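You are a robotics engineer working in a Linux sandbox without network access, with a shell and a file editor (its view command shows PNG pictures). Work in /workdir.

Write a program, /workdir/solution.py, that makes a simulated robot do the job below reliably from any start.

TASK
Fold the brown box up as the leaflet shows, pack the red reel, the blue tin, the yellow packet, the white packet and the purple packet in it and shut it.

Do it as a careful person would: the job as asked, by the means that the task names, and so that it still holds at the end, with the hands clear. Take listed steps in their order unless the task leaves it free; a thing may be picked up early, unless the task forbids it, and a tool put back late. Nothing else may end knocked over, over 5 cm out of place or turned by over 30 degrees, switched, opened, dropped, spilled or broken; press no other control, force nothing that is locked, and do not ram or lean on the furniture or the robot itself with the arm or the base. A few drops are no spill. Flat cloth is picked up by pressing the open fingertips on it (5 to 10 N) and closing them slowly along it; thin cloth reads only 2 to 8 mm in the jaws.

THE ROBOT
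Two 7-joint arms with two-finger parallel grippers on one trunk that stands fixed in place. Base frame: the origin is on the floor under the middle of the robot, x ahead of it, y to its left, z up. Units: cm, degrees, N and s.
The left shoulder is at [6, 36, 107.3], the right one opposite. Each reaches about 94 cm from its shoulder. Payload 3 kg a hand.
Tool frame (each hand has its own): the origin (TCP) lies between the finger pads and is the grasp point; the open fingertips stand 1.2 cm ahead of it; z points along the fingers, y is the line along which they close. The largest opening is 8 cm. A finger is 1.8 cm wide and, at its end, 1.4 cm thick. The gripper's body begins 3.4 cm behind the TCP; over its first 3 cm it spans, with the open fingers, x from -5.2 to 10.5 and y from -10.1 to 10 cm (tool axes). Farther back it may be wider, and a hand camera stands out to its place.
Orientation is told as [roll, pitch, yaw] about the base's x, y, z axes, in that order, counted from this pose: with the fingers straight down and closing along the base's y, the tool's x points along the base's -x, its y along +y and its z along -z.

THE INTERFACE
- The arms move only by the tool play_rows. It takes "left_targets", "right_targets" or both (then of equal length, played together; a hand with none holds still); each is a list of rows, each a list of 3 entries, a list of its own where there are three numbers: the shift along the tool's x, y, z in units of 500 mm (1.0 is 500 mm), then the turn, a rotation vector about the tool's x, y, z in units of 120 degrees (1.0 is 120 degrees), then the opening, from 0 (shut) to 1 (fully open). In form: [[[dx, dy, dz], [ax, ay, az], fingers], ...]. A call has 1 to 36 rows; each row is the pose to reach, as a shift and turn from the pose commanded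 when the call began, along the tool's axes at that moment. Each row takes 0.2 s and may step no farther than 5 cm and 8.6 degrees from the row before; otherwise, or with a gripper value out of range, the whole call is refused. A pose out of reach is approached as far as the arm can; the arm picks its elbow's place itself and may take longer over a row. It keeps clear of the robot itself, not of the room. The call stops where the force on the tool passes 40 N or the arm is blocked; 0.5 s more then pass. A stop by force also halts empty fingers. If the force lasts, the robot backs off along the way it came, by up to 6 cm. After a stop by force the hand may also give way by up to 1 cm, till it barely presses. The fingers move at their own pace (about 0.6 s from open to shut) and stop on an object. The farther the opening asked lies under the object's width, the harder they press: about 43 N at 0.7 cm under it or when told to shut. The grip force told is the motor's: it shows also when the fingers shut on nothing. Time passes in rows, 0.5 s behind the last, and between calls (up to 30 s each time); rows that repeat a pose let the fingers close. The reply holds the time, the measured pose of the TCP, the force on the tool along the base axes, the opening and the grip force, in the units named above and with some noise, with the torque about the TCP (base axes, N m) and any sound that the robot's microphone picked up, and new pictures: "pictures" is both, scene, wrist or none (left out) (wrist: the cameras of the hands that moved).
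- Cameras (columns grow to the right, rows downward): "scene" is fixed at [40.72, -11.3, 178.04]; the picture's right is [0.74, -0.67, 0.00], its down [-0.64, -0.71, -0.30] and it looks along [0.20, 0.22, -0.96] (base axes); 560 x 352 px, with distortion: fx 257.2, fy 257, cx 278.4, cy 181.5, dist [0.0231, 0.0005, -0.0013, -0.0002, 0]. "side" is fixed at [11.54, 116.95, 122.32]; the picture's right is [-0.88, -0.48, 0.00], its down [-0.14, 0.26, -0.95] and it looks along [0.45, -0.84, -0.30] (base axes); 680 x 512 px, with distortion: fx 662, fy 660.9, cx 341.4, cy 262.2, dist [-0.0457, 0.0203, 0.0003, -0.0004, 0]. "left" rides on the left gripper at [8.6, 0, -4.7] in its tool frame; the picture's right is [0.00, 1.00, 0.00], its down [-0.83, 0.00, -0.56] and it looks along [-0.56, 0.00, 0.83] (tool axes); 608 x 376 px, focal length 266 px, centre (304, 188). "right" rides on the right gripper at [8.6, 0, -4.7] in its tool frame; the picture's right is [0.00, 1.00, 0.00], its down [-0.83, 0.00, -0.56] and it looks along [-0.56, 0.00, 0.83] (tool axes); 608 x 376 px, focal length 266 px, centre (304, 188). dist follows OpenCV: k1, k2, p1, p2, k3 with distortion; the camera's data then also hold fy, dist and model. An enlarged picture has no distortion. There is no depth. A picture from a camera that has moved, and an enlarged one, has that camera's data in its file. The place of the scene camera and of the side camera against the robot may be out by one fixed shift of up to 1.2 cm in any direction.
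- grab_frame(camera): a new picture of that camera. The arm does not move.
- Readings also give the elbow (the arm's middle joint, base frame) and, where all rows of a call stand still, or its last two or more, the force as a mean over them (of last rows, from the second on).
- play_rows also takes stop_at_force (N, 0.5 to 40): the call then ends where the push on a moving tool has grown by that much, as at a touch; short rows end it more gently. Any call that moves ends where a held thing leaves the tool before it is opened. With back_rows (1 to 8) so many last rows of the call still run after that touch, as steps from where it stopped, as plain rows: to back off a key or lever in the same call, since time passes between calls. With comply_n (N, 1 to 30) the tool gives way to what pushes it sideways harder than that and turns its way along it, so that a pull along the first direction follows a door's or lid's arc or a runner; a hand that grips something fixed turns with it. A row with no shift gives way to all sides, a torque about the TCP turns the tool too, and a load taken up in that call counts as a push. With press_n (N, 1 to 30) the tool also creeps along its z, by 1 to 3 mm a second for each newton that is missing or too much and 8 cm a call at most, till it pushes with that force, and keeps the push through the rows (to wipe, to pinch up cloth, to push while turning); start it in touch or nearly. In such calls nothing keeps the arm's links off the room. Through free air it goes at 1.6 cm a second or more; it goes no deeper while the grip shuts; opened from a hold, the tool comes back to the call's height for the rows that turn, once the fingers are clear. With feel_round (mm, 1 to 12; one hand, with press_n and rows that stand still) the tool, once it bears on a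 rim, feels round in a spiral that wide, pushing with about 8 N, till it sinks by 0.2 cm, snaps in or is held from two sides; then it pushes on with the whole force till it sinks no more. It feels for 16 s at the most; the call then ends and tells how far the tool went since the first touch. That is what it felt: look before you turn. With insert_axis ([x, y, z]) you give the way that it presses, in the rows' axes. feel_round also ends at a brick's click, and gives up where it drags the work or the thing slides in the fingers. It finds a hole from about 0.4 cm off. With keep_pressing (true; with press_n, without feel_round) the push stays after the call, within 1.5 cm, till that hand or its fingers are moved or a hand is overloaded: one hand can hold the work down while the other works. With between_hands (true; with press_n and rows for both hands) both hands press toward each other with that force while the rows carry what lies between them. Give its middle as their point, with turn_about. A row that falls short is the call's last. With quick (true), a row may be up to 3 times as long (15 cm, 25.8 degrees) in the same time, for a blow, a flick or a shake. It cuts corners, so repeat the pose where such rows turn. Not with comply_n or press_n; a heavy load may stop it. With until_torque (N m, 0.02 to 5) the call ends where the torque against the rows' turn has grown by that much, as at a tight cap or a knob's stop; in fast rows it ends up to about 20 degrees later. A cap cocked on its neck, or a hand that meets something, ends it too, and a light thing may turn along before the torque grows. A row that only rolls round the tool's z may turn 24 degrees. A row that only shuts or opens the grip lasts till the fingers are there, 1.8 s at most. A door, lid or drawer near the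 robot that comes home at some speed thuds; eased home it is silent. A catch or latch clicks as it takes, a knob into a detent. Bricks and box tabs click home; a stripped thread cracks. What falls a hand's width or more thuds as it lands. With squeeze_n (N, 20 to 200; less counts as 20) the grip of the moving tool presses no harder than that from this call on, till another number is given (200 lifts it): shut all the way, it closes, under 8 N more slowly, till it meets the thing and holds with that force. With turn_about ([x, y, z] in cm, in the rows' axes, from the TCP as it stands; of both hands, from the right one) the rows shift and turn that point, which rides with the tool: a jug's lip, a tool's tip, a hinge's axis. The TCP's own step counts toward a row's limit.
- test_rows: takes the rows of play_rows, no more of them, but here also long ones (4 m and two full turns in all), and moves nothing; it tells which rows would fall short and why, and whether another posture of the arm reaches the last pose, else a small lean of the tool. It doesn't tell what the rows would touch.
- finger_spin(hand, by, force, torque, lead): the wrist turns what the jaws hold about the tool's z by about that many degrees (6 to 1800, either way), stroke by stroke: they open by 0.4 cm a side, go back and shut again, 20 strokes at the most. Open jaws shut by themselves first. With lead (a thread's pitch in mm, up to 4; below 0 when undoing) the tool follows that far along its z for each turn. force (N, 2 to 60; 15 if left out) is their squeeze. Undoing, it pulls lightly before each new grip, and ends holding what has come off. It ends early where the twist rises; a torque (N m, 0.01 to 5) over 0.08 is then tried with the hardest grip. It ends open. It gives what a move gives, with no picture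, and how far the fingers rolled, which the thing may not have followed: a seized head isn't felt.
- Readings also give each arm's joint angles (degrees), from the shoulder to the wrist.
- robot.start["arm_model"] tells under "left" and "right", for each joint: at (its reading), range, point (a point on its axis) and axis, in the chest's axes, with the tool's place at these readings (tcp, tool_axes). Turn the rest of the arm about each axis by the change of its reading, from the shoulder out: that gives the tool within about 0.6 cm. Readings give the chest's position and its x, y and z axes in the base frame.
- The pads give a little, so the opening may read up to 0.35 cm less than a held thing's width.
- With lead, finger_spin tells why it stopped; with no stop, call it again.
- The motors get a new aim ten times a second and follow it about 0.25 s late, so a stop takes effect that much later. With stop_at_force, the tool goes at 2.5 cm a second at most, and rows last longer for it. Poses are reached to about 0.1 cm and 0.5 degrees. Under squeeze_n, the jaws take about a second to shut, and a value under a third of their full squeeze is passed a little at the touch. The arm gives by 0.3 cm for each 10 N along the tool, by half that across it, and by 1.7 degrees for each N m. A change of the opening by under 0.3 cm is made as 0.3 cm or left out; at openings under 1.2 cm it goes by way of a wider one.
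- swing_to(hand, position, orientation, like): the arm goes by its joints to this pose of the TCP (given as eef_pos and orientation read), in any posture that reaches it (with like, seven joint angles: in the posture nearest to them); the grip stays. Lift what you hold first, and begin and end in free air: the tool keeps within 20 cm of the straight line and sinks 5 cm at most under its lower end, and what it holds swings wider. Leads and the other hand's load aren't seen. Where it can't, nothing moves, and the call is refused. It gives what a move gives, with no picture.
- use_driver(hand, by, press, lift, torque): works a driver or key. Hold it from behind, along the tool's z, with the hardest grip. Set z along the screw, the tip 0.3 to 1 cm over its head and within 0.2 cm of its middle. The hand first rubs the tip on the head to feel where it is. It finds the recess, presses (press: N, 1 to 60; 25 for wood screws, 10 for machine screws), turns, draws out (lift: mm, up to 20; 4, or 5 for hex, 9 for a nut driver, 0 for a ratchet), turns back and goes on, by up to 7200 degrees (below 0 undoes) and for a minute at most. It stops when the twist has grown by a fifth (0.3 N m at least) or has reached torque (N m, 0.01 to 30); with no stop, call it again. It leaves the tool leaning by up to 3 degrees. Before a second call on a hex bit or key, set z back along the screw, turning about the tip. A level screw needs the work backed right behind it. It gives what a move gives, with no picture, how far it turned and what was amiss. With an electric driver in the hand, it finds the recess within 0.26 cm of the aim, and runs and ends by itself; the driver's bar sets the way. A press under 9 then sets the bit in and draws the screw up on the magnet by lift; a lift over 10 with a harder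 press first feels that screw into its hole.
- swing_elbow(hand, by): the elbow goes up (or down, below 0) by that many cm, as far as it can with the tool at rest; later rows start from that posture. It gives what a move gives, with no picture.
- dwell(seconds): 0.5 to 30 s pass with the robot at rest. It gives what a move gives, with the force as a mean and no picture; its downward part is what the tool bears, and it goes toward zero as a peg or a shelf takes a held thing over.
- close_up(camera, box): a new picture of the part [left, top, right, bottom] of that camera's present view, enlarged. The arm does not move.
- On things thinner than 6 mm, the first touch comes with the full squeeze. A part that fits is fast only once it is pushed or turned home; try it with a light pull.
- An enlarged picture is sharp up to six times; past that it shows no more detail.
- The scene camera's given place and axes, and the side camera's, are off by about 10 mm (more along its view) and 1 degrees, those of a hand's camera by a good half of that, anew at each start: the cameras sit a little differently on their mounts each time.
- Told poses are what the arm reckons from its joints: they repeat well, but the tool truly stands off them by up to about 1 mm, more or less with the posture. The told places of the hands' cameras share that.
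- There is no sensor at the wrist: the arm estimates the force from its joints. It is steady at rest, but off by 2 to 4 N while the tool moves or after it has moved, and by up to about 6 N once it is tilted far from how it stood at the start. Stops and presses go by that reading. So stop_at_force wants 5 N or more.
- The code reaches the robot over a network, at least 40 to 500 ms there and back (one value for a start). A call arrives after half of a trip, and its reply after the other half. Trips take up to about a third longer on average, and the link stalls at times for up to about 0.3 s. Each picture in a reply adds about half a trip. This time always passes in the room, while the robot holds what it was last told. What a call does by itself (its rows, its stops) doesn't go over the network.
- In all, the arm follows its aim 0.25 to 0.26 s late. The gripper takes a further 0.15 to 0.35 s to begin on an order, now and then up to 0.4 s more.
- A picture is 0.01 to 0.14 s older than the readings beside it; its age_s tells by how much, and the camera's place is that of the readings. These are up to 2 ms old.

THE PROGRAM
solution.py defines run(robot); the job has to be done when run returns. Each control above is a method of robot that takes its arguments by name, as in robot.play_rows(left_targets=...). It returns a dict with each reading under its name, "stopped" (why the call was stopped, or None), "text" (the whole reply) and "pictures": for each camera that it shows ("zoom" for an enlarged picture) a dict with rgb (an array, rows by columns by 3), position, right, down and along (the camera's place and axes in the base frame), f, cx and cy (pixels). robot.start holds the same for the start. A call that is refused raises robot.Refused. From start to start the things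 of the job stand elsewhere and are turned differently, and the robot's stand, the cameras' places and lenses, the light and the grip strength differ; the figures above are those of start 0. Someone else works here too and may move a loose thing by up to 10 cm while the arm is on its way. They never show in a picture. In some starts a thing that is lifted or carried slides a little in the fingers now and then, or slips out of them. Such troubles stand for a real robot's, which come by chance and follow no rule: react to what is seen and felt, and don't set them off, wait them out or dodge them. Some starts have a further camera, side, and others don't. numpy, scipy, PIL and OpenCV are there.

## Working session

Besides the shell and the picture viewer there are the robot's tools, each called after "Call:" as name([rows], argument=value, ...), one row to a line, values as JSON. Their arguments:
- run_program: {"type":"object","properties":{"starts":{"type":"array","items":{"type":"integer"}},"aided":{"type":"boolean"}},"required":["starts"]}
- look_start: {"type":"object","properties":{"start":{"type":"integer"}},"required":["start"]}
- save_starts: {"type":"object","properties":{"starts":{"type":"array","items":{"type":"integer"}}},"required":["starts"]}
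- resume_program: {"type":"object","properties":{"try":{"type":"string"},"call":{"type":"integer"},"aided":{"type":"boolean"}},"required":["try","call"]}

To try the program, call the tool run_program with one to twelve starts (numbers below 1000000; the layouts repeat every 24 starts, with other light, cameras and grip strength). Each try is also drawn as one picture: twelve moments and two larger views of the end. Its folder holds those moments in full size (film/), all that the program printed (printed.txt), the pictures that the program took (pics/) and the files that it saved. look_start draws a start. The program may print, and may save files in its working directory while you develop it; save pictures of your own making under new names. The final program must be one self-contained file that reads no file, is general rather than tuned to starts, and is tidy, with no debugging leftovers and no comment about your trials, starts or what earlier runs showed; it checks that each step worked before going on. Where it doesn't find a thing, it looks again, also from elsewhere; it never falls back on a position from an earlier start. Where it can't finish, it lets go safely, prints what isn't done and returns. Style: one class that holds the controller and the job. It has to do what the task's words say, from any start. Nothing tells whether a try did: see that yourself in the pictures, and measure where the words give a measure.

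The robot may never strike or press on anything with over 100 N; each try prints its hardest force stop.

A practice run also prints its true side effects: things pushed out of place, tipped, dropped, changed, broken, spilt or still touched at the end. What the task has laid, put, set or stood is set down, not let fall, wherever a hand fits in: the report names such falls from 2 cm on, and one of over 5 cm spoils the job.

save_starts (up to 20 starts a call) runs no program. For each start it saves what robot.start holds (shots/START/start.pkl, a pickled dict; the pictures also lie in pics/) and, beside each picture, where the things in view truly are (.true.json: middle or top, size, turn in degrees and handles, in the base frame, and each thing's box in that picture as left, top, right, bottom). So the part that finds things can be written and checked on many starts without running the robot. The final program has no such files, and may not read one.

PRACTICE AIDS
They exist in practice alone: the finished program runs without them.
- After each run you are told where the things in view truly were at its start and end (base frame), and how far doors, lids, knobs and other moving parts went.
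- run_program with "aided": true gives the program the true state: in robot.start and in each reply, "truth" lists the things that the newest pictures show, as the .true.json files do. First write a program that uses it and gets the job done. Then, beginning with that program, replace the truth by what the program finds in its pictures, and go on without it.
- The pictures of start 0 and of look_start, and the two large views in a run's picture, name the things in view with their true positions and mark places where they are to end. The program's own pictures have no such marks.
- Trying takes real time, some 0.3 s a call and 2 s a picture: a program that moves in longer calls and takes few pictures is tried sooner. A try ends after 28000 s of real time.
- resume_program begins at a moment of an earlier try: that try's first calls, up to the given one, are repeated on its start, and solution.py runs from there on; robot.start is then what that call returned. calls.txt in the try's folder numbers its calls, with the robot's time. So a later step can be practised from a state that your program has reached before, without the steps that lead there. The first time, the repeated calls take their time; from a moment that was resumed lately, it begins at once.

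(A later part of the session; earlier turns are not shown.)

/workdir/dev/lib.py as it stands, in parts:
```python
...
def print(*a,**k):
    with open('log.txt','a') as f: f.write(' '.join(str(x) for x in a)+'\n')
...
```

```bash
cd /workdir && wc dev/src/* && cat dev/src/10_head.py
```

```text
  221  1148  8315 dev/src/10_head.py
  174   942  8866 dev/src/20_motion.py
  226  1370 12725 dev/src/30_vision.py
   95   643  5321 dev/src/35_items.py
  302  1722 15652 dev/src/40_layout.py
  257  1633 13685 dev/src/50_fold.py
  163   868  7773 dev/src/60_pack.py
  112   458  4811 dev/src/90_job.py
 1550  8784 77148 total
"""Folds the mailer box, packs five small things into it and shuts it.

Lengths are in cm and angles in degrees. The box frame has its origin on the table under the
middle of the box's floor, +y toward the lid and +x toward the robot once the blank is laid out.
A pose is a tuple (TCP position, tool axes, opening) in the base frame; None in a waypoint keeps
that entry as it is.
"""
from contextlib import suppress
from functools import partial

import cv2
import numpy as np
from scipy import ndimage
from scipy.optimize import least_squares
from scipy.spatial.transform import Rotation

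X, Y, Z = np.eye(3)
DOWN = np.diag([-1.0, 1.0, -1.0])
HANDS = {"left": 1, "right": -1}

# Points of the tool: between the fingertips, their edge away from the camera, and toward it.
TIP, TOE, HEEL = (0, 0, 1.2), (-0.9, 0, 1.2), (0.9, 0, 1.2)
FINGER = 1.18

# Colours as (log red/green, log blue/green): the table's own, the others relative to it.
TABLE = (-0.18, -0.2)
CARD = (0.38, -0.12)

# Things to pack: colour, length, width, height, round.
ITEMS = {
    "yellow packet": ((0.37, -1.0), 7.0, 3.8, 1.8, False),
    "purple packet": ((0.48, 0.65), 7.8, 3.4, 1.8, False),
    "white packet": ((0.21, 0.13), 6.4, 5.0, 1.7, False),
    "red reel": ((1.0, 0.15), 5.2, 5.2, 1.9, True),
    "blue tin": ((-0.1, 0.55), 5.3, 5.3, 1.9, True),
}

# For each thing: where it is lowered into the box, along which axis the fingers close on it
# there, and how far it is then shifted aside to leave room for the fingers round the next one.
SLOTS = {
    "red reel": ((-4.2, 4.5), X, 0),
    "blue tin": ((4.2, 4.5), X, 0),
    "yellow packet": ((5.1, -2.8), X, 0),
    "white packet": ((0, -1.7), Y, 1.2),
    "purple packet": ((-5.3, -2.8), X, 0),
}

THICK = 0.3
MIDDLE = (0, 7.4, 0)
# The working place of the box: its floor's middle lies this far in from the edge, at this y.
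INSET, LATERAL = 4.0, 2.0
CELL = 0.25
# The length of a row that ends in a touch.
PRESSING = 0.18
# The least score at which a thing counts as seen. In a wide search, much else looks white.
SEEN, SEEN_WHITE = 0.33, 0.56


def vec(*values):
    return np.array(values, float)


def unit(v):
    return np.asarray(v, float) / np.linalg.norm(v)


def sin(angle):
    return np.sin(np.radians(angle))


def cos(angle):
    return np.cos(np.radians(angle))


def wrap(angle, period=360):
    return (angle + period / 2) % period - period / 2


def heading(v):
    return np.degrees(np.arctan2(v[1], v[0]))


def level(angle):
    return vec(cos(angle), sin(angle), 0)


def raised(out, angle):
    """The level direction `out`, swung up by an angle."""
    return cos(angle) * out + sin(angle) * Z


def sweep(start, end, step=8):
    return np.linspace(start, end, int(abs(end - start) / step) + 2)[1:]


def turn(axis, angle):
    return Rotation.from_rotvec(unit(axis) * angle, degrees=True).as_matrix()


def aim(camera, lean=0, toward=None):
    """Tool axes with the fingers down, the camera on the given side and the wrist leaning."""
    x = unit(camera)
    upright = np.column_stack([x, np.cross(x, Z), -Z])
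    return turn(np.cross(Z, x if toward is None else toward), lean) @ upright


def attitude(hand, axes):
    """Tool axes as (lean about x, lean about y, yaw), the yaw within that hand's range."""
    axis = np.cross(Z, -axes[:, 2])
    size = max(np.linalg.norm(axis), 1e-9)
    lean = axis / size * np.degrees(np.arctan2(size, -axes[2, 2]))
    upright = Rotation.from_rotvec(-lean, degrees=True).as_matrix() @ axes @ DOWN
    middle = -75 * HANDS[hand]
    return vec(*lean[:2], middle + wrap(heading(upright[:, 0]) - middle))


def blend(hand, start, end, share):
    """The pose part of the way between two poses."""
    first, last = attitude(hand, start[1]), attitude(hand, end[1])
    *lean, yaw = first + share * (last - first)
    axes = Rotation.from_rotvec([*lean, 0], degrees=True).as_matrix() @ turn(Z, yaw) @ DOWN
    return start[0] + share * (end[0] - start[0]), axes, start[2] + share * (end[2] - start[2])


def largest(mask):
    """The largest connected part of a mask."""
    labels, _ = ndimage.label(mask)
    return mask & (labels == np.bincount(labels[mask], minlength=1).argmax())


def blank_panels():
    """The blank's panels as name: (parent, hinge point, direction from the hinge, outline)."""
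    def across(*rows):
        return [(x, y) for x, y in rows] + [(-x, y) for x, y in rows[::-1]]

    panels = {
        "floor": (None, (0, 8.65), -Y, across((10.15, -8.65), (10.15, 8.65))),
        "front": ("floor", (0, -8.65), -Y, across((10.3, -8.65), (10.3, -13.96))),
        "rim": ("front", (0, -13.96), -Y, across((9.9, -13.96), (9.9, -14.63))),
        "inner": ("rim", (0, -14.63), -Y, across((9.9, -14.63), (9.55, -19.7))),
        "back": ("floor", (0, 8.65), Y, across((10.15, 8.65), (10.15, 13.95))),
        "lid": ("back", (0, 13.95), Y, across((9.75, 13.95), (9.75, 30.25))),
        "flap": ("lid", (0, 30.25), Y, across((9.25, 30.25), (8.05, 34.8))),
    }
    side = [(10.15, -8.35), (15.45, -8.35), (15.45, 8.35), (10.15, 8.35)]
    ear = [(10.45, 8.31), (15.25, 8.31), (15.25, 12.4), (14.25, 14.25), (10.45, 14.25)]
    tab = [(4.0, -19.7), (7.2, -19.7), (7.2, -20.0), (4.0, -20.0)]
    wing = [(9.75, 14.7), (10.5, 14.85), (11.5, 15.45), (12.4, 16.4), (13.4, 18.0),
            (14.2, 19.6), (14.2, 27.95), (9.75, 29.65)]
    for end, sx in (("near", 1), ("far", -1)):
        panels[f"{end} side"] = ("floor", (10.15 * sx, 0), sx * X, np.array(side) * (sx, 1))
        panels[f"{end} tab"] = ("inner", (0, -19.7), -Y, np.array(tab) * (sx, 1))
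        panels[f"{end} wing"] = ("lid", (9.7 * sx, 0), sx * X, np.array(wing) * (sx, 1))
        for wall, sy in (("front", -1), ("back", 1)):
            panels[f"{end} {wall} ear"] = (f"{end} side", (0, 8.31 * sy), sy * Y,
                                           np.array(ear) * (sx, sy))
    return panels


PANELS = blank_panels()


def solids(angles):
    """The corners of each panel in the box frame, with its hinges at the given angles."""
    frames, corners = {}, {}
    for name, (parent, hinge, out, outline) in PANELS.items():
        axes, origin = frames.get(parent, (np.eye(3), np.zeros(3)))
        if angles.get(name):
            pivot = vec(*hinge, THICK / 2)
            fold = turn(np.cross(out, Z), angles[name])
            axes, origin = axes @ fold, origin + axes @ (pivot - fold @ pivot)
        frames[name] = axes, origin
        flat = np.array([(x, y, z) for z in (0, THICK) for x, y in outline])
        corners[name] = flat @ axes.T + origin
    return corners


class BoxPacker:
    """The controller and the job."""

    def __init__(self, robot):
        self.robot = robot
        self.reading = robot.start
        self.arms = robot.start["arm_model"]
        self.clicked = False
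        self.carrying = None
        self.goal = {hand: (*self.measured(hand), robot.start[f"{hand}_width"]) for hand in HANDS}
        self.mounts = {camera: np.zeros(6) for camera in ("scene", *HANDS)}
        self.tints = {camera: vec(*TABLE) for camera in self.mounts}
        self.table = None
        self.edge = None
        self.ground = None
        self.leaflet = None
        self.box = None
        self.angles = {}
        self.unfinished = None
        self.items = {}

    # ---------------------------------------------------------------- frames

    def box_axes(self):
        return turn(Z, self.box[2])

    def to_base(self, points, box=None):
        x, y, yaw = self.box if box is None else box
        return np.asarray(points) @ turn(Z, yaw).T + (x, y, self.table)

    def to_box(self, points):
        return (np.asarray(points) - (*self.box[:2], self.table)) @ self.box_axes()

    def overhang(self, y):
        """The x of the table's edge in the box frame, at that y."""
        return (self.edge - self.box[0] + y * sin(self.box[2])) / cos(self.box[2])

    def pose(self, point, axes, opening=None, at=TIP):
        """The pose that puts the tool's point `at` on a point of the box frame."""
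        return self.to_base(np.asarray(point) - axes @ at), self.box_axes() @ axes, opening

    def measured(self, hand):
        angles = Rotation.from_euler("xyz", self.reading[f"{hand}_orientation"], degrees=True)
        return vec(*self.reading[f"{hand}_eef_pos"]), angles.as_matrix() @ DOWN
```

```bash
cd /workdir && python3 - <<'E'
import ast,re
src=open('solution.py').read()
t=ast.parse(src)
names=[]
for n in ast.walk(t):
    if isinstance(n,(ast.FunctionDef,ast.ClassDef)): names.append(n.name)
for n in t.body:
    if isinstance(n,ast.Assign):
        for x in ast.walk(n):
            if isinstance(x,ast.Name) and isinstance(x.ctx,ast.Store): names.append(x.id)
    if isinstance(n,(ast.Import,ast.ImportFrom)):
        for a in n.names: names.append(a.asname or a.name)
for nm in set(names):
    if len(re.findall(r'\b'+nm+r'\b',src))<2: print('unused',nm)
# unused locals / args
for f in ast.walk(t):
    if isinstance(f,ast.FunctionDef):
        st={x.id for x in ast.walk(f) if isinstance(x,ast.Name) and isinstance(x.ctx,ast.Store)}|{a.arg for a in f.args.args+f.args.kwonlyargs}
        ld={x.id for x in ast.walk(f) if isinstance(x,ast.Name) and isinstance(x.ctx,ast.Load)}
        u=st-ld-{'_','self'}
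        if u: print(f.name,u)
E
grep -n "truth\|open(\|print(\|pickle\|imwrite\|start 0\|trial" solution.py; cat dev/src/90_job.py
```

```text
unused __init__
unused run
368:        def misses(trial):
369:            tcp, tool, _ = self.linkage(hand, trial)
371:            return [*(tcp - pose[0]), *(twist / 2), (self.elbow_angle(hand, trial) - 30) / 10]
374:            way = [self.linkage(hand, trial)[0] for trial in np.linspace(joints, target, 7)]
1544:                print(f"Stopped, as {trouble}. Not done: {undone}.")
1546:        print("The box is folded, packed and shut.")

    # ---------------------------------------------------------------- the job

    def withdraw(self):
        """Sets down what is carried, lets go and takes both hands up."""
        for hand in HANDS:
            position, width = self.goal[hand][0], self.reading[f"{hand}_width"]
            with suppress(RuntimeError):
                if self.carrying == hand:
                    self.go(hand, (vec(*position[:2], self.table + 2), None, None), step=0.5,
                            stop_at_force=6)
            with suppress(RuntimeError):
                self.grip(hand, min(width + (1 if self.unfinished in ITEMS else 3), 8))
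                self.lift(hand, step=1.5)
                self.take_stand(hand)
        self.carrying = None

    def fold(self, name, action, rest):
        """Folds a panel, and checks that it comes to rest at the angle that it should."""
        if self.unfinished == name:
            self.angles[name] = self.measure(name, self.look(), rest[name])
        self.unfinished = name
        if name != "lid":
            self.lay_out(name)
        action(name)
        before = dict(self.angles)
        self.angles.update(rest)
        pictures = self.look()
        if (self.measure(name, pictures, rest[name] + 16) < rest[name] - 11
                or name == "lid" and self.measure("flap", pictures, 106) < 45):
            self.angles = before
            raise RuntimeError(f"the {name} doesn't stay folded")
        self.unfinished = None

    def clear_table(self):
        self.lay_out()
        for name in self.by_nearness():
            self.stow(name, self.work_area())
        self.look()

    def stand_up(self):
        self.look()
        self.lay_out()
        del self.angles["floor"]

    def push_on(self, _):
        """Pushes the box wholly onto the table, and presses its lid home once more."""
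        def beside(x):
            return self.pose((x, 0, 2.5), aim(X), 8, TOE)

        def on_lid(height):
            return self.pose((0, -6.7, height), aim(-Y, 20), 8, HEEL)

        if self.overhang(0) < 9:
            self.travel(left=beside(12))
            self.go("left", beside(3), step=0.5, hold=1)
            self.go("left", beside(5))
            self.lift("left")
            self.box[0] += 7.3
            self.look()
        self.travel(left=on_lid(9))
        self.go("left", on_lid(5.7), step=PRESSING, hold=2)
        self.wait(4)
        self.lift("left", step=0.5)

    def steps(self):
        tray = dict.fromkeys([n for n in PANELS if n.endswith(("side", "front ear"))]
                             + ["front", "rim", "inner"], 90)
        closed = dict.fromkeys(("back", "lid", "flap"), 90)
        folds = [(name, self.fold_side, {name: 88}) for name in ("far side", "near side")]
        folds += [(name, self.fold_ear, {name: 84 if "front" in name else 98})
                  for name in ("far front ear", "near front ear", "far back ear", "near back ear")]
        folds += [("front", self.roll_front, tray),
                  ("back", self.raise_back, {"back": 42, "lid": 0, "floor": 0})]
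        folds += [(name, self.fold_wing, {name: 97}) for name in ("far wing", "near wing")]
        folds += [("flap", self.fold_flap, {"flap": 79})]
        return ([("find the blank and the things", self.survey),
                 ("lay the blank out", self.clear_table)]
                + [(f"fold the {fold[0]}", partial(self.fold, *fold)) for fold in folds]
                + [("stand the box on its floor", self.stand_up)]
                + [(f"pack the {name}", partial(self.pack, name)) for name in SLOTS]
                + [("check the packing", self.check_packing)]
                + [(words, partial(self.fold, "lid", action, closed))
                   for words, action in (("shut the box", self.shut),
                                         ("push the box onto the table", self.push_on))])

    def attempt(self, step, times=6):
        """Does a step, and after a mishap lets go and does it again."""
        for left in reversed(range(times)):
            try:
                return step()
            except (RuntimeError, self.robot.Refused):
                self.withdraw()
                with suppress(RuntimeError, self.robot.Refused):
                    self.park(*HANDS)
                if not left:
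                    raise

    def work(self):
        steps = self.steps()
        for index, (_, step) in enumerate(steps):
            try:
                self.attempt(step)
            except (RuntimeError, self.robot.Refused) as trouble:
                undone = ", ".join(name for name, _ in steps[index:])
                print(f"Stopped, as {trouble}. Not done: {undone}.")
                return
        print("The box is folded, packed and shut.")


def run(robot):
    BoxPacker(robot).work()
```

Call:
run_program(starts=[200,201,202,203,204,205,206,207,208,209,210,211])

```text
start 200: the program ran to its end; ended at 1197 s after 480 calls; force stops 0; side effects: none; picture: runs/085_start200/film.png
truly, at the start (base frame, cm): brown box middle [61.9, 3.7, 74.1], turned -153.0 degrees; red reel middle [60.6, 33.4, 74.9], turned -113.0 degrees; brown box inside top [62.0, 3.6, 74.3], turned -153.0 degrees; blue tin middle [72.0, 31.1, 74.9], turned 172.0 degrees; yellow packet middle [79.8, 27.8, 74.9], turned 117.0 degrees; white packet middle [53.6, -22.0, 74.8], turned -155.0 degrees; purple packet middle [59.4, -37.6, 74.9], turned -49.0 degrees; brown box right back ear middle [55.5, -12.1, 74.1], turned to 0.0 degrees (shut 90.0, open 0.0); brown box right lid wing middle [61.5, -21.6, 74.1], turned to 0.0 degrees (shut 90.0, open 0.0); brown box right side middle [50.4, -2.0, 74.1], turned to 0.0 degrees (shut 90.0, open 0.0); brown box back wall middle [67.0, -6.4, 74.1], turned to -0.0 degrees (shut 90.0, open 0.0); brown box lid middle [71.8, -16.1, 74.1], turned to 0.0 degrees (shut 90.0, open 0.0); brown box inner wall middle [54.1, 19.1, 74.1], turned to -0.0 degrees (shut 90.0, open 0.0); brown box wall top middle [55.4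, 16.5, 74.1], turned to -0.0 degrees (shut 90.0, open 0.0); brown box front wall middle [56.8, 13.8, 74.1], turned to -0.0 degrees (shut 90.0, open 0.0); brown box left front ear middle [68.3, 19.5, 74.1], turned to -0.0 degrees (shut 90.0, open 0.0)
truly, at the end (base frame, cm): brown box middle [57.6, 2.8, 74.1], turned -180.0 degrees; red reel middle [61.8, -1.6, 75.2], turned -153.0 degrees; brown box inside top [57.6, 2.7, 74.3], turned -180.0 degrees; blue tin middle [53.2, -1.8, 75.2], turned 131.0 degrees; yellow packet middle [51.9, 5.7, 75.2], turned 91.0 degrees; white packet middle [56.3, 4.8, 75.1], turned -89.0 degrees; purple packet middle [62.9, 6.2, 75.2], turned -87.0 degrees; brown box wall top middle [57.6, 11.2, 79.5], turned to 88.0 degrees (shut 90.0, open 0.0); brown box front wall middle [57.6, 11.5, 76.8], turned to 89.5 degrees (shut 90.0, open 0.0); brown box lid flap middle [57.6, 10.4, 77.3], turned to 87.5 degrees (shut 90.0, open 0.0); brown box inner wall middle [57.6, 10.8, 76.9], turned to 91.3 degrees (shut 90.0, open 0.0); brown box left front ear middle [64.8, 11.2, 76.8], turned to 89.6 degrees (shut 90.0, open 0.0); brown box right front ear middle [50.4, 11.1, 76.8], turned to 89.6 degrees (shut 90.0, open 0.0); brown box lid middle [57.6, 2.1, 79.5], turned to 92.2 degrees (shut 90.0, open 0.0); brown box left lid wing middle [67.1, 2.5, 77.4], turned to 95.9 degrees (shut 90.0, open 0.0); brown box left side middle [67.8, 2.9, 76.8], turned to 89.9 degrees (shut 90.0, open 0.0)
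truly, parts that move: brown box right back ear turns from 90 (shut) to 0 (open) degrees: 0 at the start, -23.8 to 161.2 on the way, 90.2 at the end; brown box right lid wing turns from 90 (shut) to 0 (open) degrees: 0 at the start, 0 to 161.8 on the way, 95.1 at the end; brown box right side turns from 90 (shut) to 0 (open) degrees: 0 at the start, 0 to 144.8 on the way, 90.9 at the end; brown box back wall turns from 90 (shut) to 0 (open) degrees: -0 at the start, -0 to 90.6 on the way, 87.8 at the end; brown box lid turns from 90 (shut) to 0 (open) degrees: 0 at the start, -1.6 to 92.2 on the way, 92.2 at the end; brown box inner wall turns from 90 (shut) to 0 (open) degrees: -0 at the start, -0.1 to 109.5 on the way, 91.3 at the end; brown box wall top turns from 90 (shut) to 0 (open) degrees: -0 at the start, -0.2 to 98.4 on the way, 88 at the end; brown box front wall turns from 90 (shut) to 0 (open) degrees: -0 at the start, -0 to 90.5 on the way, 89.5 at the end
The box is folded, packed and shut.

start 201: the program ran to its end; ended at 1370 s after 537 calls; force stops 2, the hardest at 40 N; side effects: none; picture: runs/085_start201/film.png
truly, at the start (base frame, cm): brown box middle [66.5, 3.1, 74.1], turned 153.0 degrees; red reel middle [76.9, 34.7, 74.9], turned -82.0 degrees; brown box inside top [66.4, 2.9, 74.3], turned 153.0 degrees; blue tin middle [93.0, 42.9, 74.9], turned 72.0 degrees; yellow packet middle [64.1, 34.8, 74.9], turned -116.0 degrees; white packet middle [90.7, -40.4, 74.8], turned -73.0 degrees; purple packet middle [64.8, -38.3, 74.9], turned -97.0 degrees; brown box lid middle [56.5, -16.7, 74.1], turned to -0.0 degrees (shut 90.0, open 0.0); brown box right lid wing middle [45.8, -11.6, 74.1], turned to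 0.0 degrees (shut 90.0, open 0.0); brown box back wall middle [61.3, -7.0, 74.1], turned to -0.0 degrees (shut 90.0, open 0.0); brown box lid flap middle [51.8, -25.9, 74.1], turned to 0.0 degrees (shut 90.0, open 0.0); brown box right back ear middle [50.0, -1.2, 74.1], turned to 0.0 degrees (shut 90.0, open 0.0); brown box left lid wing middle [66.8, -22.3, 74.1], turned to 0.0 degrees (shut 90.0, open 0.0); brown box left back ear middle [72.8, -12.8, 74.1], turned to 0.0 degrees (shut 90.0, open 0.0); brown box right front ear middle [60.2, 18.9, 74.1], turned to -0.0 degrees (shut 90.0, open 0.0); brown box right side middle [55.0, 8.9, 74.1], turned to 0.0 degrees (shut 90.0, open 0.0)
truly, at the end (base frame, cm): brown box middle [62.5, 2.6, 74.1], turned 180.0 degrees; red reel middle [66.6, -1.9, 75.2], turned -122.0 degrees; brown box inside top [62.5, 2.4, 74.3], turned 180.0 degrees; blue tin middle [57.9, -2.1, 75.2], turned 27.0 degrees; yellow packet middle [56.6, 5.6, 75.2], turned -89.0 degrees; white packet middle [61.1, 4.6, 75.1], turned 91.0 degrees; purple packet middle [67.7, 5.6, 75.2], turned -89.0 degrees; brown box wall top middle [62.5, 11.0, 79.5], turned to 87.8 degrees (shut 90.0, open 0.0); brown box lid flap middle [62.5, 10.1, 77.3], turned to 87.7 degrees (shut 90.0, open 0.0); brown box front wall middle [62.5, 11.3, 76.8], turned to 89.5 degrees (shut 90.0, open 0.0); brown box inner wall middle [62.5, 10.6, 76.9], turned to 91.4 degrees (shut 90.0, open 0.0); brown box left front ear middle [69.7, 10.9, 76.8], turned to 89.6 degrees (shut 90.0, open 0.0); brown box right front ear middle [55.3, 11.0, 76.8], turned to 89.6 degrees (shut 90.0, open 0.0); brown box lid middle [62.5, 1.9, 79.5], turned to 92.0 degrees (shut 90.0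, open 0.0); brown box left lid wing middle [71.9, 2.2, 77.5], turned to 96.9 degrees (shut 90.0, open 0.0); brown box left side middle [72.6, 2.6, 76.8], turned to 90.2 degrees (shut 90.0, open 0.0)
truly, parts that move: brown box lid turns from 90 (shut) to 0 (open) degrees: -0 at the start, -1.8 to 92 on the way, 92 at the end; brown box right lid wing turns from 90 (shut) to 0 (open) degrees: 0 at the start, 0 to 161.4 on the way, 95 at the end; brown box back wall turns from 90 (shut) to 0 (open) degrees: -0 at the start, -0 to 90.6 on the way, 87.8 at the end; brown box lid flap turns from 90 (shut) to 0 (open) degrees: 0 at the start, 0 to 134.7 on the way, 87.7 at the end; brown box right back ear turns from 90 (shut) to 0 (open) degrees: 0 at the start, -23.6 to 162 on the way, 89.8 at the end; brown box left lid wing turns from 90 (shut) to 0 (open) degrees: 0 at the start, 0 to 164.5 on the way, 96.9 at the end; brown box left back ear turns from 90 (shut) to 0 (open) degrees: 0 at the start, -26.7 to 160 on the way, 94 at the end; brown box right front ear turns from 90 (shut) to 0 (open) degrees: -0 at the start, -23.7 to 143.8 on the way, 89.6 at the end
The box is folded, packed and shut.

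start 202: the program ran to its end; ended at 1205 s after 472 calls; force stops 0; side effects: none; picture: runs/085_start202/film.png
truly, at the start (base frame, cm): brown box middle [62.7, 7.9, 74.1], turned 167.0 degrees; red reel middle [82.7, 36.7, 74.9], turned -134.0 degrees; brown box inside top [62.6, 7.8, 74.3], turned 167.0 degrees; blue tin middle [65.1, 38.8, 74.9], turned 79.0 degrees; yellow packet middle [60.3, 51.4, 74.9], turned 111.0 degrees; white packet middle [59.3, -43.6, 74.8], turned -60.0 degrees; purple packet middle [80.1, -14.3, 74.9], turned -37.0 degrees; brown box lid middle [57.6, -13.6, 74.1], turned to 0.0 degrees (shut 90.0, open 0.0); brown box right lid wing middle [46.0, -11.2, 74.1], turned to 0.0 degrees (shut 90.0, open 0.0); brown box back wall middle [60.1, -3.1, 74.1], turned to -0.0 degrees (shut 90.0, open 0.0); brown box right back ear middle [47.6, -0.1, 74.1], turned to 0.0 degrees (shut 90.0, open 0.0); brown box right front ear middle [52.8, 21.8, 74.1], turned to -0.0 degrees (shut 90.0, open 0.0); brown box lid flap middle [55.2, -23.7, 74.1], turned to 0.0 degrees (shut 90.0, open 0.0); brown box left lid wing middle [68.9, -16.7, 74.1], turned to 0.0 degrees (shut 90.0, open 0.0); brown box inner wall middle [66.7, 24.7, 74.1], turned to -0.0 degrees (shut 90.0, open 0.0); brown box left back ear middle [72.5, -6.0, 74.1], turned to 0.0 degrees (shut 90.0, open 0.0)
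truly, at the end (base frame, cm): brown box middle [57.5, 2.2, 74.1], turned 179.0 degrees; red reel middle [61.6, -2.0, 75.2], turned -175.0 degrees; brown box inside top [57.5, 2.0, 74.3], turned 179.0 degrees; blue tin middle [52.9, -2.3, 75.2], turned 35.0 degrees; yellow packet middle [51.9, 5.4, 75.2], turned 89.0 degrees; white packet middle [56.3, 4.1, 75.1], turned 89.0 degrees; purple packet middle [62.8, 5.2, 75.2], turned -90.0 degrees; brown box wall top middle [57.6, 10.5, 79.5], turned to 87.8 degrees (shut 90.0, open 0.0); brown box lid flap middle [57.6, 9.7, 77.4], turned to 87.8 degrees (shut 90.0, open 0.0); brown box front wall middle [57.6, 10.9, 76.8], turned to 89.5 degrees (shut 90.0, open 0.0); brown box inner wall middle [57.6, 10.2, 76.9], turned to 91.4 degrees (shut 90.0, open 0.0); brown box left front ear middle [64.8, 10.4, 76.8], turned to 89.6 degrees (shut 90.0, open 0.0); brown box right front ear middle [50.4, 10.6, 76.8], turned to 89.6 degrees (shut 90.0, open 0.0); brown box lid middle [57.5, 1.5, 79.5], turned to 91.8 degrees (shut 90.0, open 0.0); brown box left lid wing middle [67.0, 1.7, 77.5], turned to 95.0 degrees (shut 90.0, open 0.0); brown box left side middle [67.6, 2.0, 76.8], turned to 90.2 degrees (shut 90.0, open 0.0)
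truly, parts that move: brown box lid turns from 90 (shut) to 0 (open) degrees: 0 at the start, -1.7 to 91.8 on the way, 91.8 at the end; brown box right lid wing turns from 90 (shut) to 0 (open) degrees: 0 at the start, 0 to 161.4 on the way, 94.9 at the end; brown box back wall turns from 90 (shut) to 0 (open) degrees: -0 at the start, -0 to 90.6 on the way, 87.9 at the end; brown box right back ear turns from 90 (shut) to 0 (open) degrees: 0 at the start, -24.9 to 162.1 on the way, 90.2 at the end; brown box right front ear turns from 90 (shut) to 0 (open) degrees: -0 at the start, -25 to 144.4 on the way, 89.6 at the end; brown box lid flap turns from 90 (shut) to 0 (open) degrees: 0 at the start, 0 to 135.3 on the way, 87.8 at the end; brown box left lid wing turns from 90 (shut) to 0 (open) degrees: 0 at the start, 0 to 161.3 on the way, 95 at the end; brown box inner wall turns from 90 (shut) to 0 (open) degrees: -0 at the start, -0 to 109.2 on the way, 91.4 at the end
The box is folded, packed and shut.

start 203: the program ran to its end; ended at 1278 s after 516 calls; force stops 1, the hardest at 40 N; side effects: none; picture: runs/085_start203/film.png
truly, at the start (base frame, cm): brown box middle [64.5, 11.7, 74.1], turned 176.0 degrees; red reel middle [70.8, 39.1, 74.9], turned 61.0 degrees; brown box inside top [64.5, 11.5, 74.3], turned 176.0 degrees; blue tin middle [50.8, 50.3, 74.9], turned -101.0 degrees; yellow packet middle [84.8, 42.5, 74.9], turned 101.0 degrees; white packet middle [73.2, -29.2, 74.8], turned -129.0 degrees; purple packet middle [55.2, -41.6, 74.9], turned 6.0 degrees; brown box right lid wing middle [51.4, -10.0, 74.1], turned to 0.0 degrees (shut 90.0, open 0.0); brown box lid middle [63.2, -10.4, 74.1], turned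 to 0.0 degrees (shut 90.0, open 0.0); brown box lid flap middle [62.5, -20.7, 74.1], turned to 0.0 degrees (shut 90.0, open 0.0); brown box right back ear middle [51.1, 1.3, 74.1], turned to 0.0 degrees (shut 90.0, open 0.0); brown box back wall middle [63.8, 0.4, 74.1], turned to -0.0 degrees (shut 90.0, open 0.0); brown box inner wall middle [65.6, 28.9, 74.1], turned to -0.0 degrees (shut 90.0, open 0.0); brown box wall top middle [65.4, 26.0, 74.1], turned to -0.0 degrees (shut 90.0, open 0.0); brown box front wall middle [65.2, 23.0, 74.1], turned to -0.0 degrees (shut 90.0, open 0.0); brown box right front ear middle [52.5, 23.7, 74.1], turned to -0.0 degrees (shut 90.0, open 0.0)
truly, at the end (base frame, cm): brown box middle [57.8, 2.6, 74.1], turned 180.0 degrees; red reel middle [62.2, -2.1, 75.2], turned 6.0 degrees; brown box inside top [57.8, 2.4, 74.3], turned 180.0 degrees; blue tin middle [53.4, -2.3, 75.2], turned -145.0 degrees; yellow packet middle [52.2, 5.5, 75.2], turned 90.0 degrees; white packet middle [56.7, 4.6, 75.1], turned -89.0 degrees; purple packet middle [63.3, 5.8, 75.2], turned 91.0 degrees; brown box wall top middle [57.8, 10.9, 79.5], turned to 88.4 degrees (shut 90.0, open 0.0); brown box front wall middle [57.8, 11.3, 76.8], turned to 89.5 degrees (shut 90.0, open 0.0); brown box lid flap middle [57.8, 10.1, 77.3], turned to 87.5 degrees (shut 90.0, open 0.0); brown box inner wall middle [57.8, 10.5, 76.9], turned to 90.8 degrees (shut 90.0, open 0.0); brown box left front ear middle [65.0, 10.9, 76.8], turned to 89.6 degrees (shut 90.0, open 0.0); brown box right front ear middle [50.6, 10.9, 76.8], turned to 89.6 degrees (shut 90.0, open 0.0); brown box lid middle [57.8, 1.9, 79.5], turned to 92.3 degrees (shut 90.0, open 0.0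); brown box left lid wing middle [67.2, 2.2, 77.4], turned to 97.3 degrees (shut 90.0, open 0.0); brown box left side middle [68.0, 2.6, 76.8], turned to 90.0 degrees (shut 90.0, open 0.0)
truly, parts that move: brown box right lid wing turns from 90 (shut) to 0 (open) degrees: 0 at the start, 0 to 162.7 on the way, 95.6 at the end; brown box lid turns from 90 (shut) to 0 (open) degrees: 0 at the start, -2.4 to 92.3 on the way, 92.3 at the end; brown box lid flap turns from 90 (shut) to 0 (open) degrees: 0 at the start, 0 to 137.4 on the way, 87.5 at the end; brown box right back ear turns from 90 (shut) to 0 (open) degrees: 0 at the start, -24.9 to 161 on the way, 89.6 at the end; brown box back wall turns from 90 (shut) to 0 (open) degrees: -0 at the start, -0 to 90.6 on the way, 87.7 at the end; brown box inner wall turns from 90 (shut) to 0 (open) degrees: -0 at the start, -0 to 108.8 on the way, 90.8 at the end; brown box wall top turns from 90 (shut) to 0 (open) degrees: -0 at the start, -0 to 98.1 on the way, 88.4 at the end; brown box front wall turns from 90 (shut) to 0 (open) degrees: -0 at the start, -0.7 to 90.7 on the way, 89.5 at the end
The box is folded, packed and shut.

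start 204: the program ran to its end; ended at 1174 s after 456 calls; force stops 0; side effects: none; picture: runs/085_start204/film.png
truly, at the start (base frame, cm): brown box middle [64.2, 13.2, 74.1], turned -165.0 degrees; red reel middle [84.5, 26.2, 74.9], turned 49.0 degrees; brown box inside top [64.3, 13.0, 74.3], turned -165.0 degrees; blue tin middle [78.5, 42.3, 74.9], turned 65.0 degrees; yellow packet middle [63.8, 41.1, 74.9], turned 60.0 degrees; white packet middle [75.9, -33.2, 74.8], turned 137.0 degrees; purple packet middle [67.2, -46.8, 74.9], turned -180.0 degrees; brown box right lid wing middle [58.6, -11.6, 74.1], turned to 0.0 degrees (shut 90.0, open 0.0); brown box lid flap middle [72.5, -18.2, 74.1], turned to 0.0 degrees (shut 90.0, open 0.0); brown box lid middle [69.9, -8.2, 74.1], turned to 0.0 degrees (shut 90.0, open 0.0); brown box right back ear middle [54.7, -1.0, 74.1], turned to 0.0 degrees (shut 90.0, open 0.0); brown box inner wall middle [59.8, 29.9, 74.1], turned to -0.0 degrees (shut 90.0, open 0.0); brown box wall top middle [60.6, 27.0, 74.1], turned to -0.0 degrees (shut 90.0, open 0.0); brown box back wall middle [67.1, 2.2, 74.1], turned to -0.0 degrees (shut 90.0, open 0.0); brown box front wall middle [61.3, 24.1, 74.1], turned to -0.0 degrees (shut 90.0, open 0.0); brown box left front ear middle [73.7, 27.3, 74.1], turned to -0.0 degrees (shut 90.0, open 0.0)
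truly, at the end (base frame, cm): brown box middle [57.5, 2.8, 74.1], turned -179.0 degrees; red reel middle [61.9, -1.5, 75.2], turned 10.0 degrees; brown box inside top [57.5, 2.6, 74.3], turned -179.0 degrees; blue tin middle [53.1, -1.8, 75.2], turned 23.0 degrees; yellow packet middle [51.8, 6.2, 75.2], turned 90.0 degrees; white packet middle [56.3, 5.0, 75.1], turned -89.0 degrees; purple packet middle [62.8, 6.2, 75.2], turned -88.0 degrees; brown box wall top middle [57.5, 11.2, 79.5], turned to 88.8 degrees (shut 90.0, open 0.0); brown box lid flap middle [57.5, 10.3, 77.4], turned to 88.0 degrees (shut 90.0, open 0.0); brown box front wall middle [57.4, 11.5, 76.8], turned to 89.5 degrees (shut 90.0, open 0.0); brown box inner wall middle [57.5, 10.8, 76.9], turned to 90.4 degrees (shut 90.0, open 0.0); brown box left front ear middle [64.7, 11.2, 76.8], turned to 89.6 degrees (shut 90.0, open 0.0); brown box right front ear middle [50.3, 11.1, 76.8], turned to 89.6 degrees (shut 90.0, open 0.0); brown box lid middle [57.6, 2.1, 79.5], turned to 91.7 degrees (shut 90.0, open 0.0); brown box left lid wing middle [67.0, 2.6, 77.5], turned to 96.8 degrees (shut 90.0, open 0.0); brown box left side middle [67.7, 2.9, 76.8], turned to 90.3 degrees (shut 90.0, open 0.0)
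truly, parts that move: brown box right lid wing turns from 90 (shut) to 0 (open) degrees: 0 at the start, 0 to 163.1 on the way, 96 at the end; brown box lid flap turns from 90 (shut) to 0 (open) degrees: 0 at the start, 0 to 134.6 on the way, 88 at the end; brown box lid turns from 90 (shut) to 0 (open) degrees: 0 at the start, -1.7 to 91.7 on the way, 91.7 at the end; brown box right back ear turns from 90 (shut) to 0 (open) degrees: 0 at the start, -25.5 to 162.8 on the way, 90.4 at the end; brown box inner wall turns from 90 (shut) to 0 (open) degrees: -0 at the start, -0.1 to 107.9 on the way, 90.4 at the end; brown box wall top turns from 90 (shut) to 0 (open) degrees: -0 at the start, -0.2 to 98.3 on the way, 88.8 at the end; brown box back wall turns from 90 (shut) to 0 (open) degrees: -0 at the start, -0 to 90.6 on the way, 87.6 at the end; brown box front wall turns from 90 (shut) to 0 (open) degrees: -0 at the start, -0 to 90.8 on the way, 89.5 at the end
The box is folded, packed and shut.

start 205: the program ran to its end; ended at 1283 s after 517 calls; force stops 1, the hardest at 40 N; side effects: none; picture: runs/085_start205/film.png
truly, at the start (base frame, cm): brown box middle [67.5, -7.8, 74.1], turned 161.0 degrees; red reel middle [56.0, 31.1, 74.9], turned -145.0 degrees; brown box inside top [67.4, -7.9, 74.3], turned 161.0 degrees; blue tin middle [65.7, 26.3, 74.9], turned -126.0 degrees; yellow packet middle [82.6, 18.7, 74.9], turned -12.0 degrees; white packet middle [70.5, -48.4, 74.8], turned -119.0 degrees; purple packet middle [93.1, -41.9, 74.9], turned 47.0 degrees; brown box right front ear middle [59.0, 7.0, 74.1], turned to -0.0 degrees (shut 90.0, open 0.0); brown box right side middle [55.3, -3.6, 74.1], turned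 to 0.0 degrees (shut 90.0, open 0.0); brown box inner wall middle [73.0, 8.6, 74.1], turned to -0.0 degrees (shut 90.0, open 0.0); brown box wall top middle [72.1, 5.8, 74.1], turned to -0.0 degrees (shut 90.0, open 0.0); brown box front wall middle [71.1, 3.0, 74.1], turned to -0.0 degrees (shut 90.0, open 0.0); brown box right back ear middle [51.7, -14.3, 74.1], turned to 0.0 degrees (shut 90.0, open 0.0); brown box lid flap middle [57.0, -38.5, 74.1], turned to 0.0 degrees (shut 90.0, open 0.0)
truly, at the end (base frame, cm): brown box middle [57.5, 2.9, 74.1], turned -180.0 degrees; red reel middle [61.8, -1.4, 75.2], turned 175.0 degrees; brown box inside top [57.5, 2.8, 74.3], turned -180.0 degrees; blue tin middle [53.1, -1.7, 75.2], turned -169.0 degrees; yellow packet middle [51.8, 5.8, 75.2], turned -89.0 degrees; white packet middle [56.2, 4.9, 75.1], turned 91.0 degrees; purple packet middle [62.8, 6.3, 75.2], turned 91.0 degrees; brown box wall top middle [57.4, 11.3, 79.5], turned to 88.0 degrees (shut 90.0, open 0.0); brown box front wall middle [57.4, 11.6, 76.8], turned to 89.5 degrees (shut 90.0, open 0.0); brown box lid flap middle [57.4, 10.5, 77.3], turned to 87.5 degrees (shut 90.0, open 0.0); brown box inner wall middle [57.4, 10.9, 76.9], turned to 91.2 degrees (shut 90.0, open 0.0); brown box left front ear middle [64.6, 11.3, 76.8], turned to 89.6 degrees (shut 90.0, open 0.0); brown box right front ear middle [50.2, 11.2, 76.7], turned to 89.6 degrees (shut 90.0, open 0.0); brown box lid middle [57.5, 2.2, 79.5], turned to 92.2 degrees (shut 90.0, open 0.0); brown box left lid wing middle [67.0, 2.7, 77.4], turned to 95.2 degrees (shut 90.0, open 0.0); brown box left side middle [67.6, 3.0, 76.8], turned to 90.2 degrees (shut 90.0, open 0.0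)
truly, parts that move: brown box right front ear turns from 90 (shut) to 0 (open) degrees: -0 at the start, -24.3 to 146.9 on the way, 89.6 at the end; brown box right side turns from 90 (shut) to 0 (open) degrees: 0 at the start, 0 to 145 on the way, 91.3 at the end; brown box inner wall turns from 90 (shut) to 0 (open) degrees: -0 at the start, -0 to 109.5 on the way, 91.2 at the end; brown box wall top turns from 90 (shut) to 0 (open) degrees: -0 at the start, -0 to 97.8 on the way, 88 at the end; brown box front wall turns from 90 (shut) to 0 (open) degrees: -0 at the start, -0 to 90.6 on the way, 89.5 at the end; brown box right back ear turns from 90 (shut) to 0 (open) degrees: 0 at the start, -24.2 to 160.6 on the way, 89.5 at the end; brown box lid flap turns from 90 (shut) to 0 (open) degrees: 0 at the start, 0 to 133.2 on the way, 87.5 at the end; brown box lid turns from 90 (shut) to 0 (open) degrees: 0 at the start, -3.8 to 92.2 on the way, 92.2 at the end
The box is folded, packed and shut.

start 206: the program ran to its end; ended at 1377 s after 516 calls; force stops 0; side effects: none; picture: runs/085_start206/film.png
truly, at the start (base frame, cm): brown box middle [69.7, -9.3, 74.1], turned 173.0 degrees; red reel middle [65.3, 31.1, 74.9], turned 42.0 degrees; brown box inside top [69.7, -9.5, 74.3], turned 173.0 degrees; blue tin middle [82.3, 15.8, 74.9], turned -44.0 degrees; yellow packet middle [60.5, 15.8, 74.9], turned -123.0 degrees; white packet middle [86.6, -49.7, 74.8], turned 76.0 degrees; purple packet middle [66.8, -52.9, 74.9], turned -62.0 degrees; brown box right front ear middle [58.4, 3.4, 74.1], turned to -0.0 degrees (shut 90.0, open 0.0); brown box inner wall middle [71.8, 7.8, 74.1], turned to -0.0 degrees (shut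 90.0, open 0.0); brown box wall top middle [71.4, 4.9, 74.1], turned to -0.0 degrees (shut 90.0, open 0.0); brown box front wall middle [71.1, 1.9, 74.1], turned to -0.0 degrees (shut 90.0, open 0.0); brown box right lid wing middle [55.3, -30.2, 74.1], turned to 0.0 degrees (shut 90.0, open 0.0); brown box right side middle [57.0, -7.8, 74.1], turned to 0.0 degrees (shut 90.0, open 0.0); brown box lid flap middle [65.8, -41.6, 74.1], turned to 0.0 degrees (shut 90.0, open 0.0); brown box lid middle [67.0, -31.3, 74.1], turned to 0.0 degrees (shut 90.0, open 0.0); brown box right back ear middle [55.6, -19.0, 74.1], turned to 0.0 degrees (shut 90.0, open 0.0)
truly, at the end (base frame, cm): brown box middle [62.1, 3.0, 74.1], turned -179.0 degrees; red reel middle [66.1, -1.6, 75.2], turned 2.0 degrees; brown box inside top [62.1, 2.8, 74.3], turned -179.0 degrees; blue tin middle [57.7, -1.9, 75.2], turned -64.0 degrees; yellow packet middle [56.2, 6.1, 75.2], turned -89.0 degrees; white packet middle [60.7, 4.9, 75.1], turned -89.0 degrees; purple packet middle [67.3, 6.4, 75.2], turned 91.0 degrees; brown box wall top middle [62.0, 11.3, 79.5], turned to 87.7 degrees (shut 90.0, open 0.0); brown box lid flap middle [62.0, 10.5, 77.3], turned to 87.6 degrees (shut 90.0, open 0.0); brown box front wall middle [62.0, 11.6, 76.8], turned to 89.5 degrees (shut 90.0, open 0.0); brown box inner wall middle [62.0, 10.9, 76.9], turned to 91.5 degrees (shut 90.0, open 0.0); brown box left front ear middle [69.2, 11.4, 76.8], turned to 89.6 degrees (shut 90.0, open 0.0); brown box right front ear middle [54.9, 11.2, 76.7], turned to 89.6 degrees (shut 90.0, open 0.0); brown box lid middle [62.2, 2.3, 79.5], turned to 92.1 degrees (shut 90.0, open 0.0); brown box left lid wing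 middle [71.6, 2.8, 77.4], turned to 96.1 degrees (shut 90.0, open 0.0); brown box left side middle [72.3, 3.1, 76.8], turned to 90.6 degrees (shut 90.0, open 0.0)
truly, parts that move: brown box right front ear turns from 90 (shut) to 0 (open) degrees: -0 at the start, -22.9 to 146 on the way, 89.6 at the end; brown box inner wall turns from 90 (shut) to 0 (open) degrees: -0 at the start, -0 to 109.2 on the way, 91.5 at the end; brown box wall top turns from 90 (shut) to 0 (open) degrees: -0 at the start, -0 to 98.1 on the way, 87.7 at the end; brown box front wall turns from 90 (shut) to 0 (open) degrees: -0 at the start, -0.5 to 90.5 on the way, 89.5 at the end; brown box right lid wing turns from 90 (shut) to 0 (open) degrees: 0 at the start, 0 to 161.7 on the way, 95.3 at the end; brown box right side turns from 90 (shut) to 0 (open) degrees: 0 at the start, 0 to 144.5 on the way, 91.4 at the end; brown box lid flap turns from 90 (shut) to 0 (open) degrees: 0 at the start, 0 to 135.2 on the way, 87.6 at the end; brown box lid turns from 90 (shut) to 0 (open) degrees: 0 at the start, -1.9 to 92.2 on the way, 92.1 at the end
The box is folded, packed and shut.

start 207: the program ran to its end; ended at 1222 s after 465 calls; force stops 0; side effects: none; picture: runs/085_start207/film.png
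truly, at the start (base frame, cm): brown box middle [65.9, -1.0, 74.1], turned 148.0 degrees; red reel middle [68.4, 27.3, 74.9], turned -121.0 degrees; brown box inside top [65.8, -1.1, 74.3], turned 148.0 degrees; blue tin middle [79.3, 25.2, 74.9], turned -71.0 degrees; yellow packet middle [78.8, 35.7, 74.9], turned 6.0 degrees; white packet middle [62.6, -49.9, 74.8], turned -152.0 degrees; purple packet middle [60.8, -41.3, 74.9], turned 161.0 degrees; brown box lid flap middle [48.6, -28.5, 74.1], turned to 0.0 degrees (shut 90.0, open 0.0); brown box lid middle [54.1, -19.7, 74.1], turned to 0.0 degrees (shut 90.0, open 0.0); brown box left lid wing middle [63.9, -26.3, 74.1], turned to 0.0 degrees (shut 90.0, open 0.0); brown box right lid wing middle [44.0, -13.7, 74.1], turned to 0.0 degrees (shut 90.0, open 0.0); brown box back wall middle [59.9, -10.6, 74.1], turned to -0.0 degrees (shut 90.0, open 0.0); brown box left back ear middle [70.7, -17.3, 74.1], turned to 0.0 degrees (shut 90.0, open 0.0); brown box right back ear middle [49.1, -3.7, 74.1], turned to 0.0 degrees (shut 90.0, open 0.0); brown box right front ear middle [61.1, 15.4, 74.1], turned to -0.0 degrees (shut 90.0, open 0.0); brown box right side middle [55.1, 5.8, 74.1], turned to 0.0 degrees (shut 90.0, open 0.0)
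truly, at the end (base frame, cm): brown box middle [57.7, 2.7, 74.1], turned -180.0 degrees; red reel middle [61.8, -1.7, 75.2], turned -160.0 degrees; brown box inside top [57.7, 2.6, 74.3], turned -180.0 degrees; blue tin middle [53.1, -2.0, 75.2], turned -115.0 degrees; yellow packet middle [51.9, 6.1, 75.2], turned -89.0 degrees; white packet middle [56.4, 5.0, 75.1], turned -89.0 degrees; purple packet middle [62.9, 6.1, 75.2], turned -89.0 degrees; brown box wall top middle [57.7, 11.1, 79.5], turned to 87.5 degrees (shut 90.0, open 0.0); brown box lid flap middle [57.7, 10.2, 77.3], turned to 87.7 degrees (shut 90.0, open 0.0); brown box front wall middle [57.7, 11.4, 76.8], turned to 89.5 degrees (shut 90.0, open 0.0); brown box inner wall middle [57.7, 10.7, 76.9], turned to 91.7 degrees (shut 90.0, open 0.0); brown box left front ear middle [64.9, 11.1, 76.8], turned to 89.6 degrees (shut 90.0, open 0.0); brown box right front ear middle [50.5, 11.0, 76.8], turned to 89.6 degrees (shut 90.0, open 0.0); brown box lid middle [57.7, 2.0, 79.5], turned to 92.0 degrees (shut 90.0, open 0.0); brown box left lid wing middle [67.2, 2.4, 77.4], turned to 96.3 degrees (shut 90.0, open 0.0); brown box left side middle [67.8, 2.8, 76.8], turned to 90.4 degrees (shut 90.0, open 0.0)
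truly, parts that move: brown box lid flap turns from 90 (shut) to 0 (open) degrees: 0 at the start, 0 to 134.4 on the way, 87.7 at the end; brown box lid turns from 90 (shut) to 0 (open) degrees: 0 at the start, -1.7 to 92 on the way, 92 at the end; brown box left lid wing turns from 90 (shut) to 0 (open) degrees: 0 at the start, 0 to 162.9 on the way, 96.3 at the end; brown box right lid wing turns from 90 (shut) to 0 (open) degrees: 0 at the start, 0 to 163.1 on the way, 96.1 at the end; brown box back wall turns from 90 (shut) to 0 (open) degrees: -0 at the start, -0 to 90.6 on the way, 87.9 at the end; brown box left back ear turns from 90 (shut) to 0 (open) degrees: 0 at the start, -25.2 to 161.8 on the way, 94.8 at the end; brown box right back ear turns from 90 (shut) to 0 (open) degrees: 0 at the start, -24.9 to 162.3 on the way, 90.3 at the end; brown box right front ear turns from 90 (shut) to 0 (open) degrees: -0 at the start, -24.9 to 144.1 on the way, 89.6 at the end
The box is folded, packed and shut.

start 208: the program ran to its end; ended at 1133 s after 462 calls; force stops 0; side effects: none; picture: runs/085_start208/film.png
truly, at the start (base frame, cm): brown box middle [61.7, -1.4, 74.1], turned -164.0 degrees; red reel middle [83.6, 20.0, 74.9], turned 142.0 degrees; brown box inside top [61.7, -1.6, 74.3], turned -164.0 degrees; blue tin middle [71.3, 31.4, 74.9], turned 9.0 degrees; yellow packet middle [60.2, 27.9, 74.9], turned -92.0 degrees; white packet middle [65.0, -42.6, 74.8], turned 35.0 degrees; purple packet middle [50.3, -33.6, 74.9], turned -146.0 degrees; brown box inner wall middle [57.0, 15.2, 74.1], turned to -0.0 degrees (shut 90.0, open 0.0); brown box wall top middle [57.8, 12.4, 74.1], turned to -0.0 degrees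 (shut 90.0, open 0.0); brown box left front ear middle [71.0, 12.9, 74.1], turned to -0.0 degrees (shut 90.0, open 0.0); brown box front wall middle [58.6, 9.5, 74.1], turned to -0.0 degrees (shut 90.0, open 0.0); brown box right lid wing middle [56.4, -26.2, 74.1], turned to 0.0 degrees (shut 90.0, open 0.0); brown box right back ear middle [52.4, -15.7, 74.1], turned to 0.0 degrees (shut 90.0, open 0.0); brown box right front ear middle [46.3, 6.0, 74.1], turned to -0.0 degrees (shut 90.0, open 0.0); brown box left side middle [74.0, 2.0, 74.1], turned to 0.0 degrees (shut 90.0, open 0.0); brown box right side middle [49.3, -4.9, 74.1], turned to 0.0 degrees (shut 90.0, open 0.0)
truly, at the end (base frame, cm): brown box middle [57.4, 2.7, 74.1], turned 179.0 degrees; red reel middle [61.5, -2.0, 75.2], turned 102.0 degrees; brown box inside top [57.4, 2.5, 74.3], turned 179.0 degrees; blue tin middle [52.9, -2.0, 75.2], turned -33.0 degrees; yellow packet middle [51.8, 5.6, 75.2], turned -90.0 degrees; white packet middle [56.2, 4.6, 75.1], turned 90.0 degrees; purple packet middle [62.8, 5.7, 75.2], turned -90.0 degrees; brown box wall top middle [57.5, 11.0, 79.5], turned to 89.0 degrees (shut 90.0, open 0.0); brown box lid flap middle [57.5, 10.2, 77.3], turned to 87.7 degrees (shut 90.0, open 0.0); brown box front wall middle [57.5, 11.4, 76.8], turned to 89.5 degrees (shut 90.0, open 0.0); brown box inner wall middle [57.5, 10.7, 76.9], turned to 90.3 degrees (shut 90.0, open 0.0); brown box left front ear middle [64.7, 11.0, 76.8], turned to 89.6 degrees (shut 90.0, open 0.0); brown box right front ear middle [50.3, 11.1, 76.8], turned to 89.6 degrees (shut 90.0, open 0.0); brown box lid middle [57.4, 2.0, 79.5], turned to 92.0 degrees (shut 90.0, open 0.0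); brown box left lid wing middle [67.0, 2.2, 77.4], turned to 95.4 degrees (shut 90.0, open 0.0); brown box left side middle [67.6, 2.6, 76.8], turned to 90.5 degrees (shut 90.0, open 0.0)
truly, parts that move: brown box inner wall turns from 90 (shut) to 0 (open) degrees: -0 at the start, -0 to 108.7 on the way, 90.3 at the end; brown box wall top turns from 90 (shut) to 0 (open) degrees: -0 at the start, -0.1 to 97.7 on the way, 89 at the end; brown box left front ear turns from 90 (shut) to 0 (open) degrees: -0 at the start, -26.3 to 141.2 on the way, 89.6 at the end; brown box front wall turns from 90 (shut) to 0 (open) degrees: -0 at the start, -0 to 90.6 on the way, 89.5 at the end; brown box right lid wing turns from 90 (shut) to 0 (open) degrees: 0 at the start, 0 to 161.3 on the way, 94.8 at the end; brown box right back ear turns from 90 (shut) to 0 (open) degrees: 0 at the start, -24.1 to 163.5 on the way, 90.5 at the end; brown box right front ear turns from 90 (shut) to 0 (open) degrees: -0 at the start, -24.2 to 143 on the way, 89.6 at the end; brown box left side turns from 90 (shut) to 0 (open) degrees: 0 at the start, 0 to 145.7 on the way, 90.5 at the end
The box is folded, packed and shut.

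start 209: the program ran to its end; ended at 1183 s after 488 calls; force stops 0; side effects: none; picture: runs/085_start209/film.png
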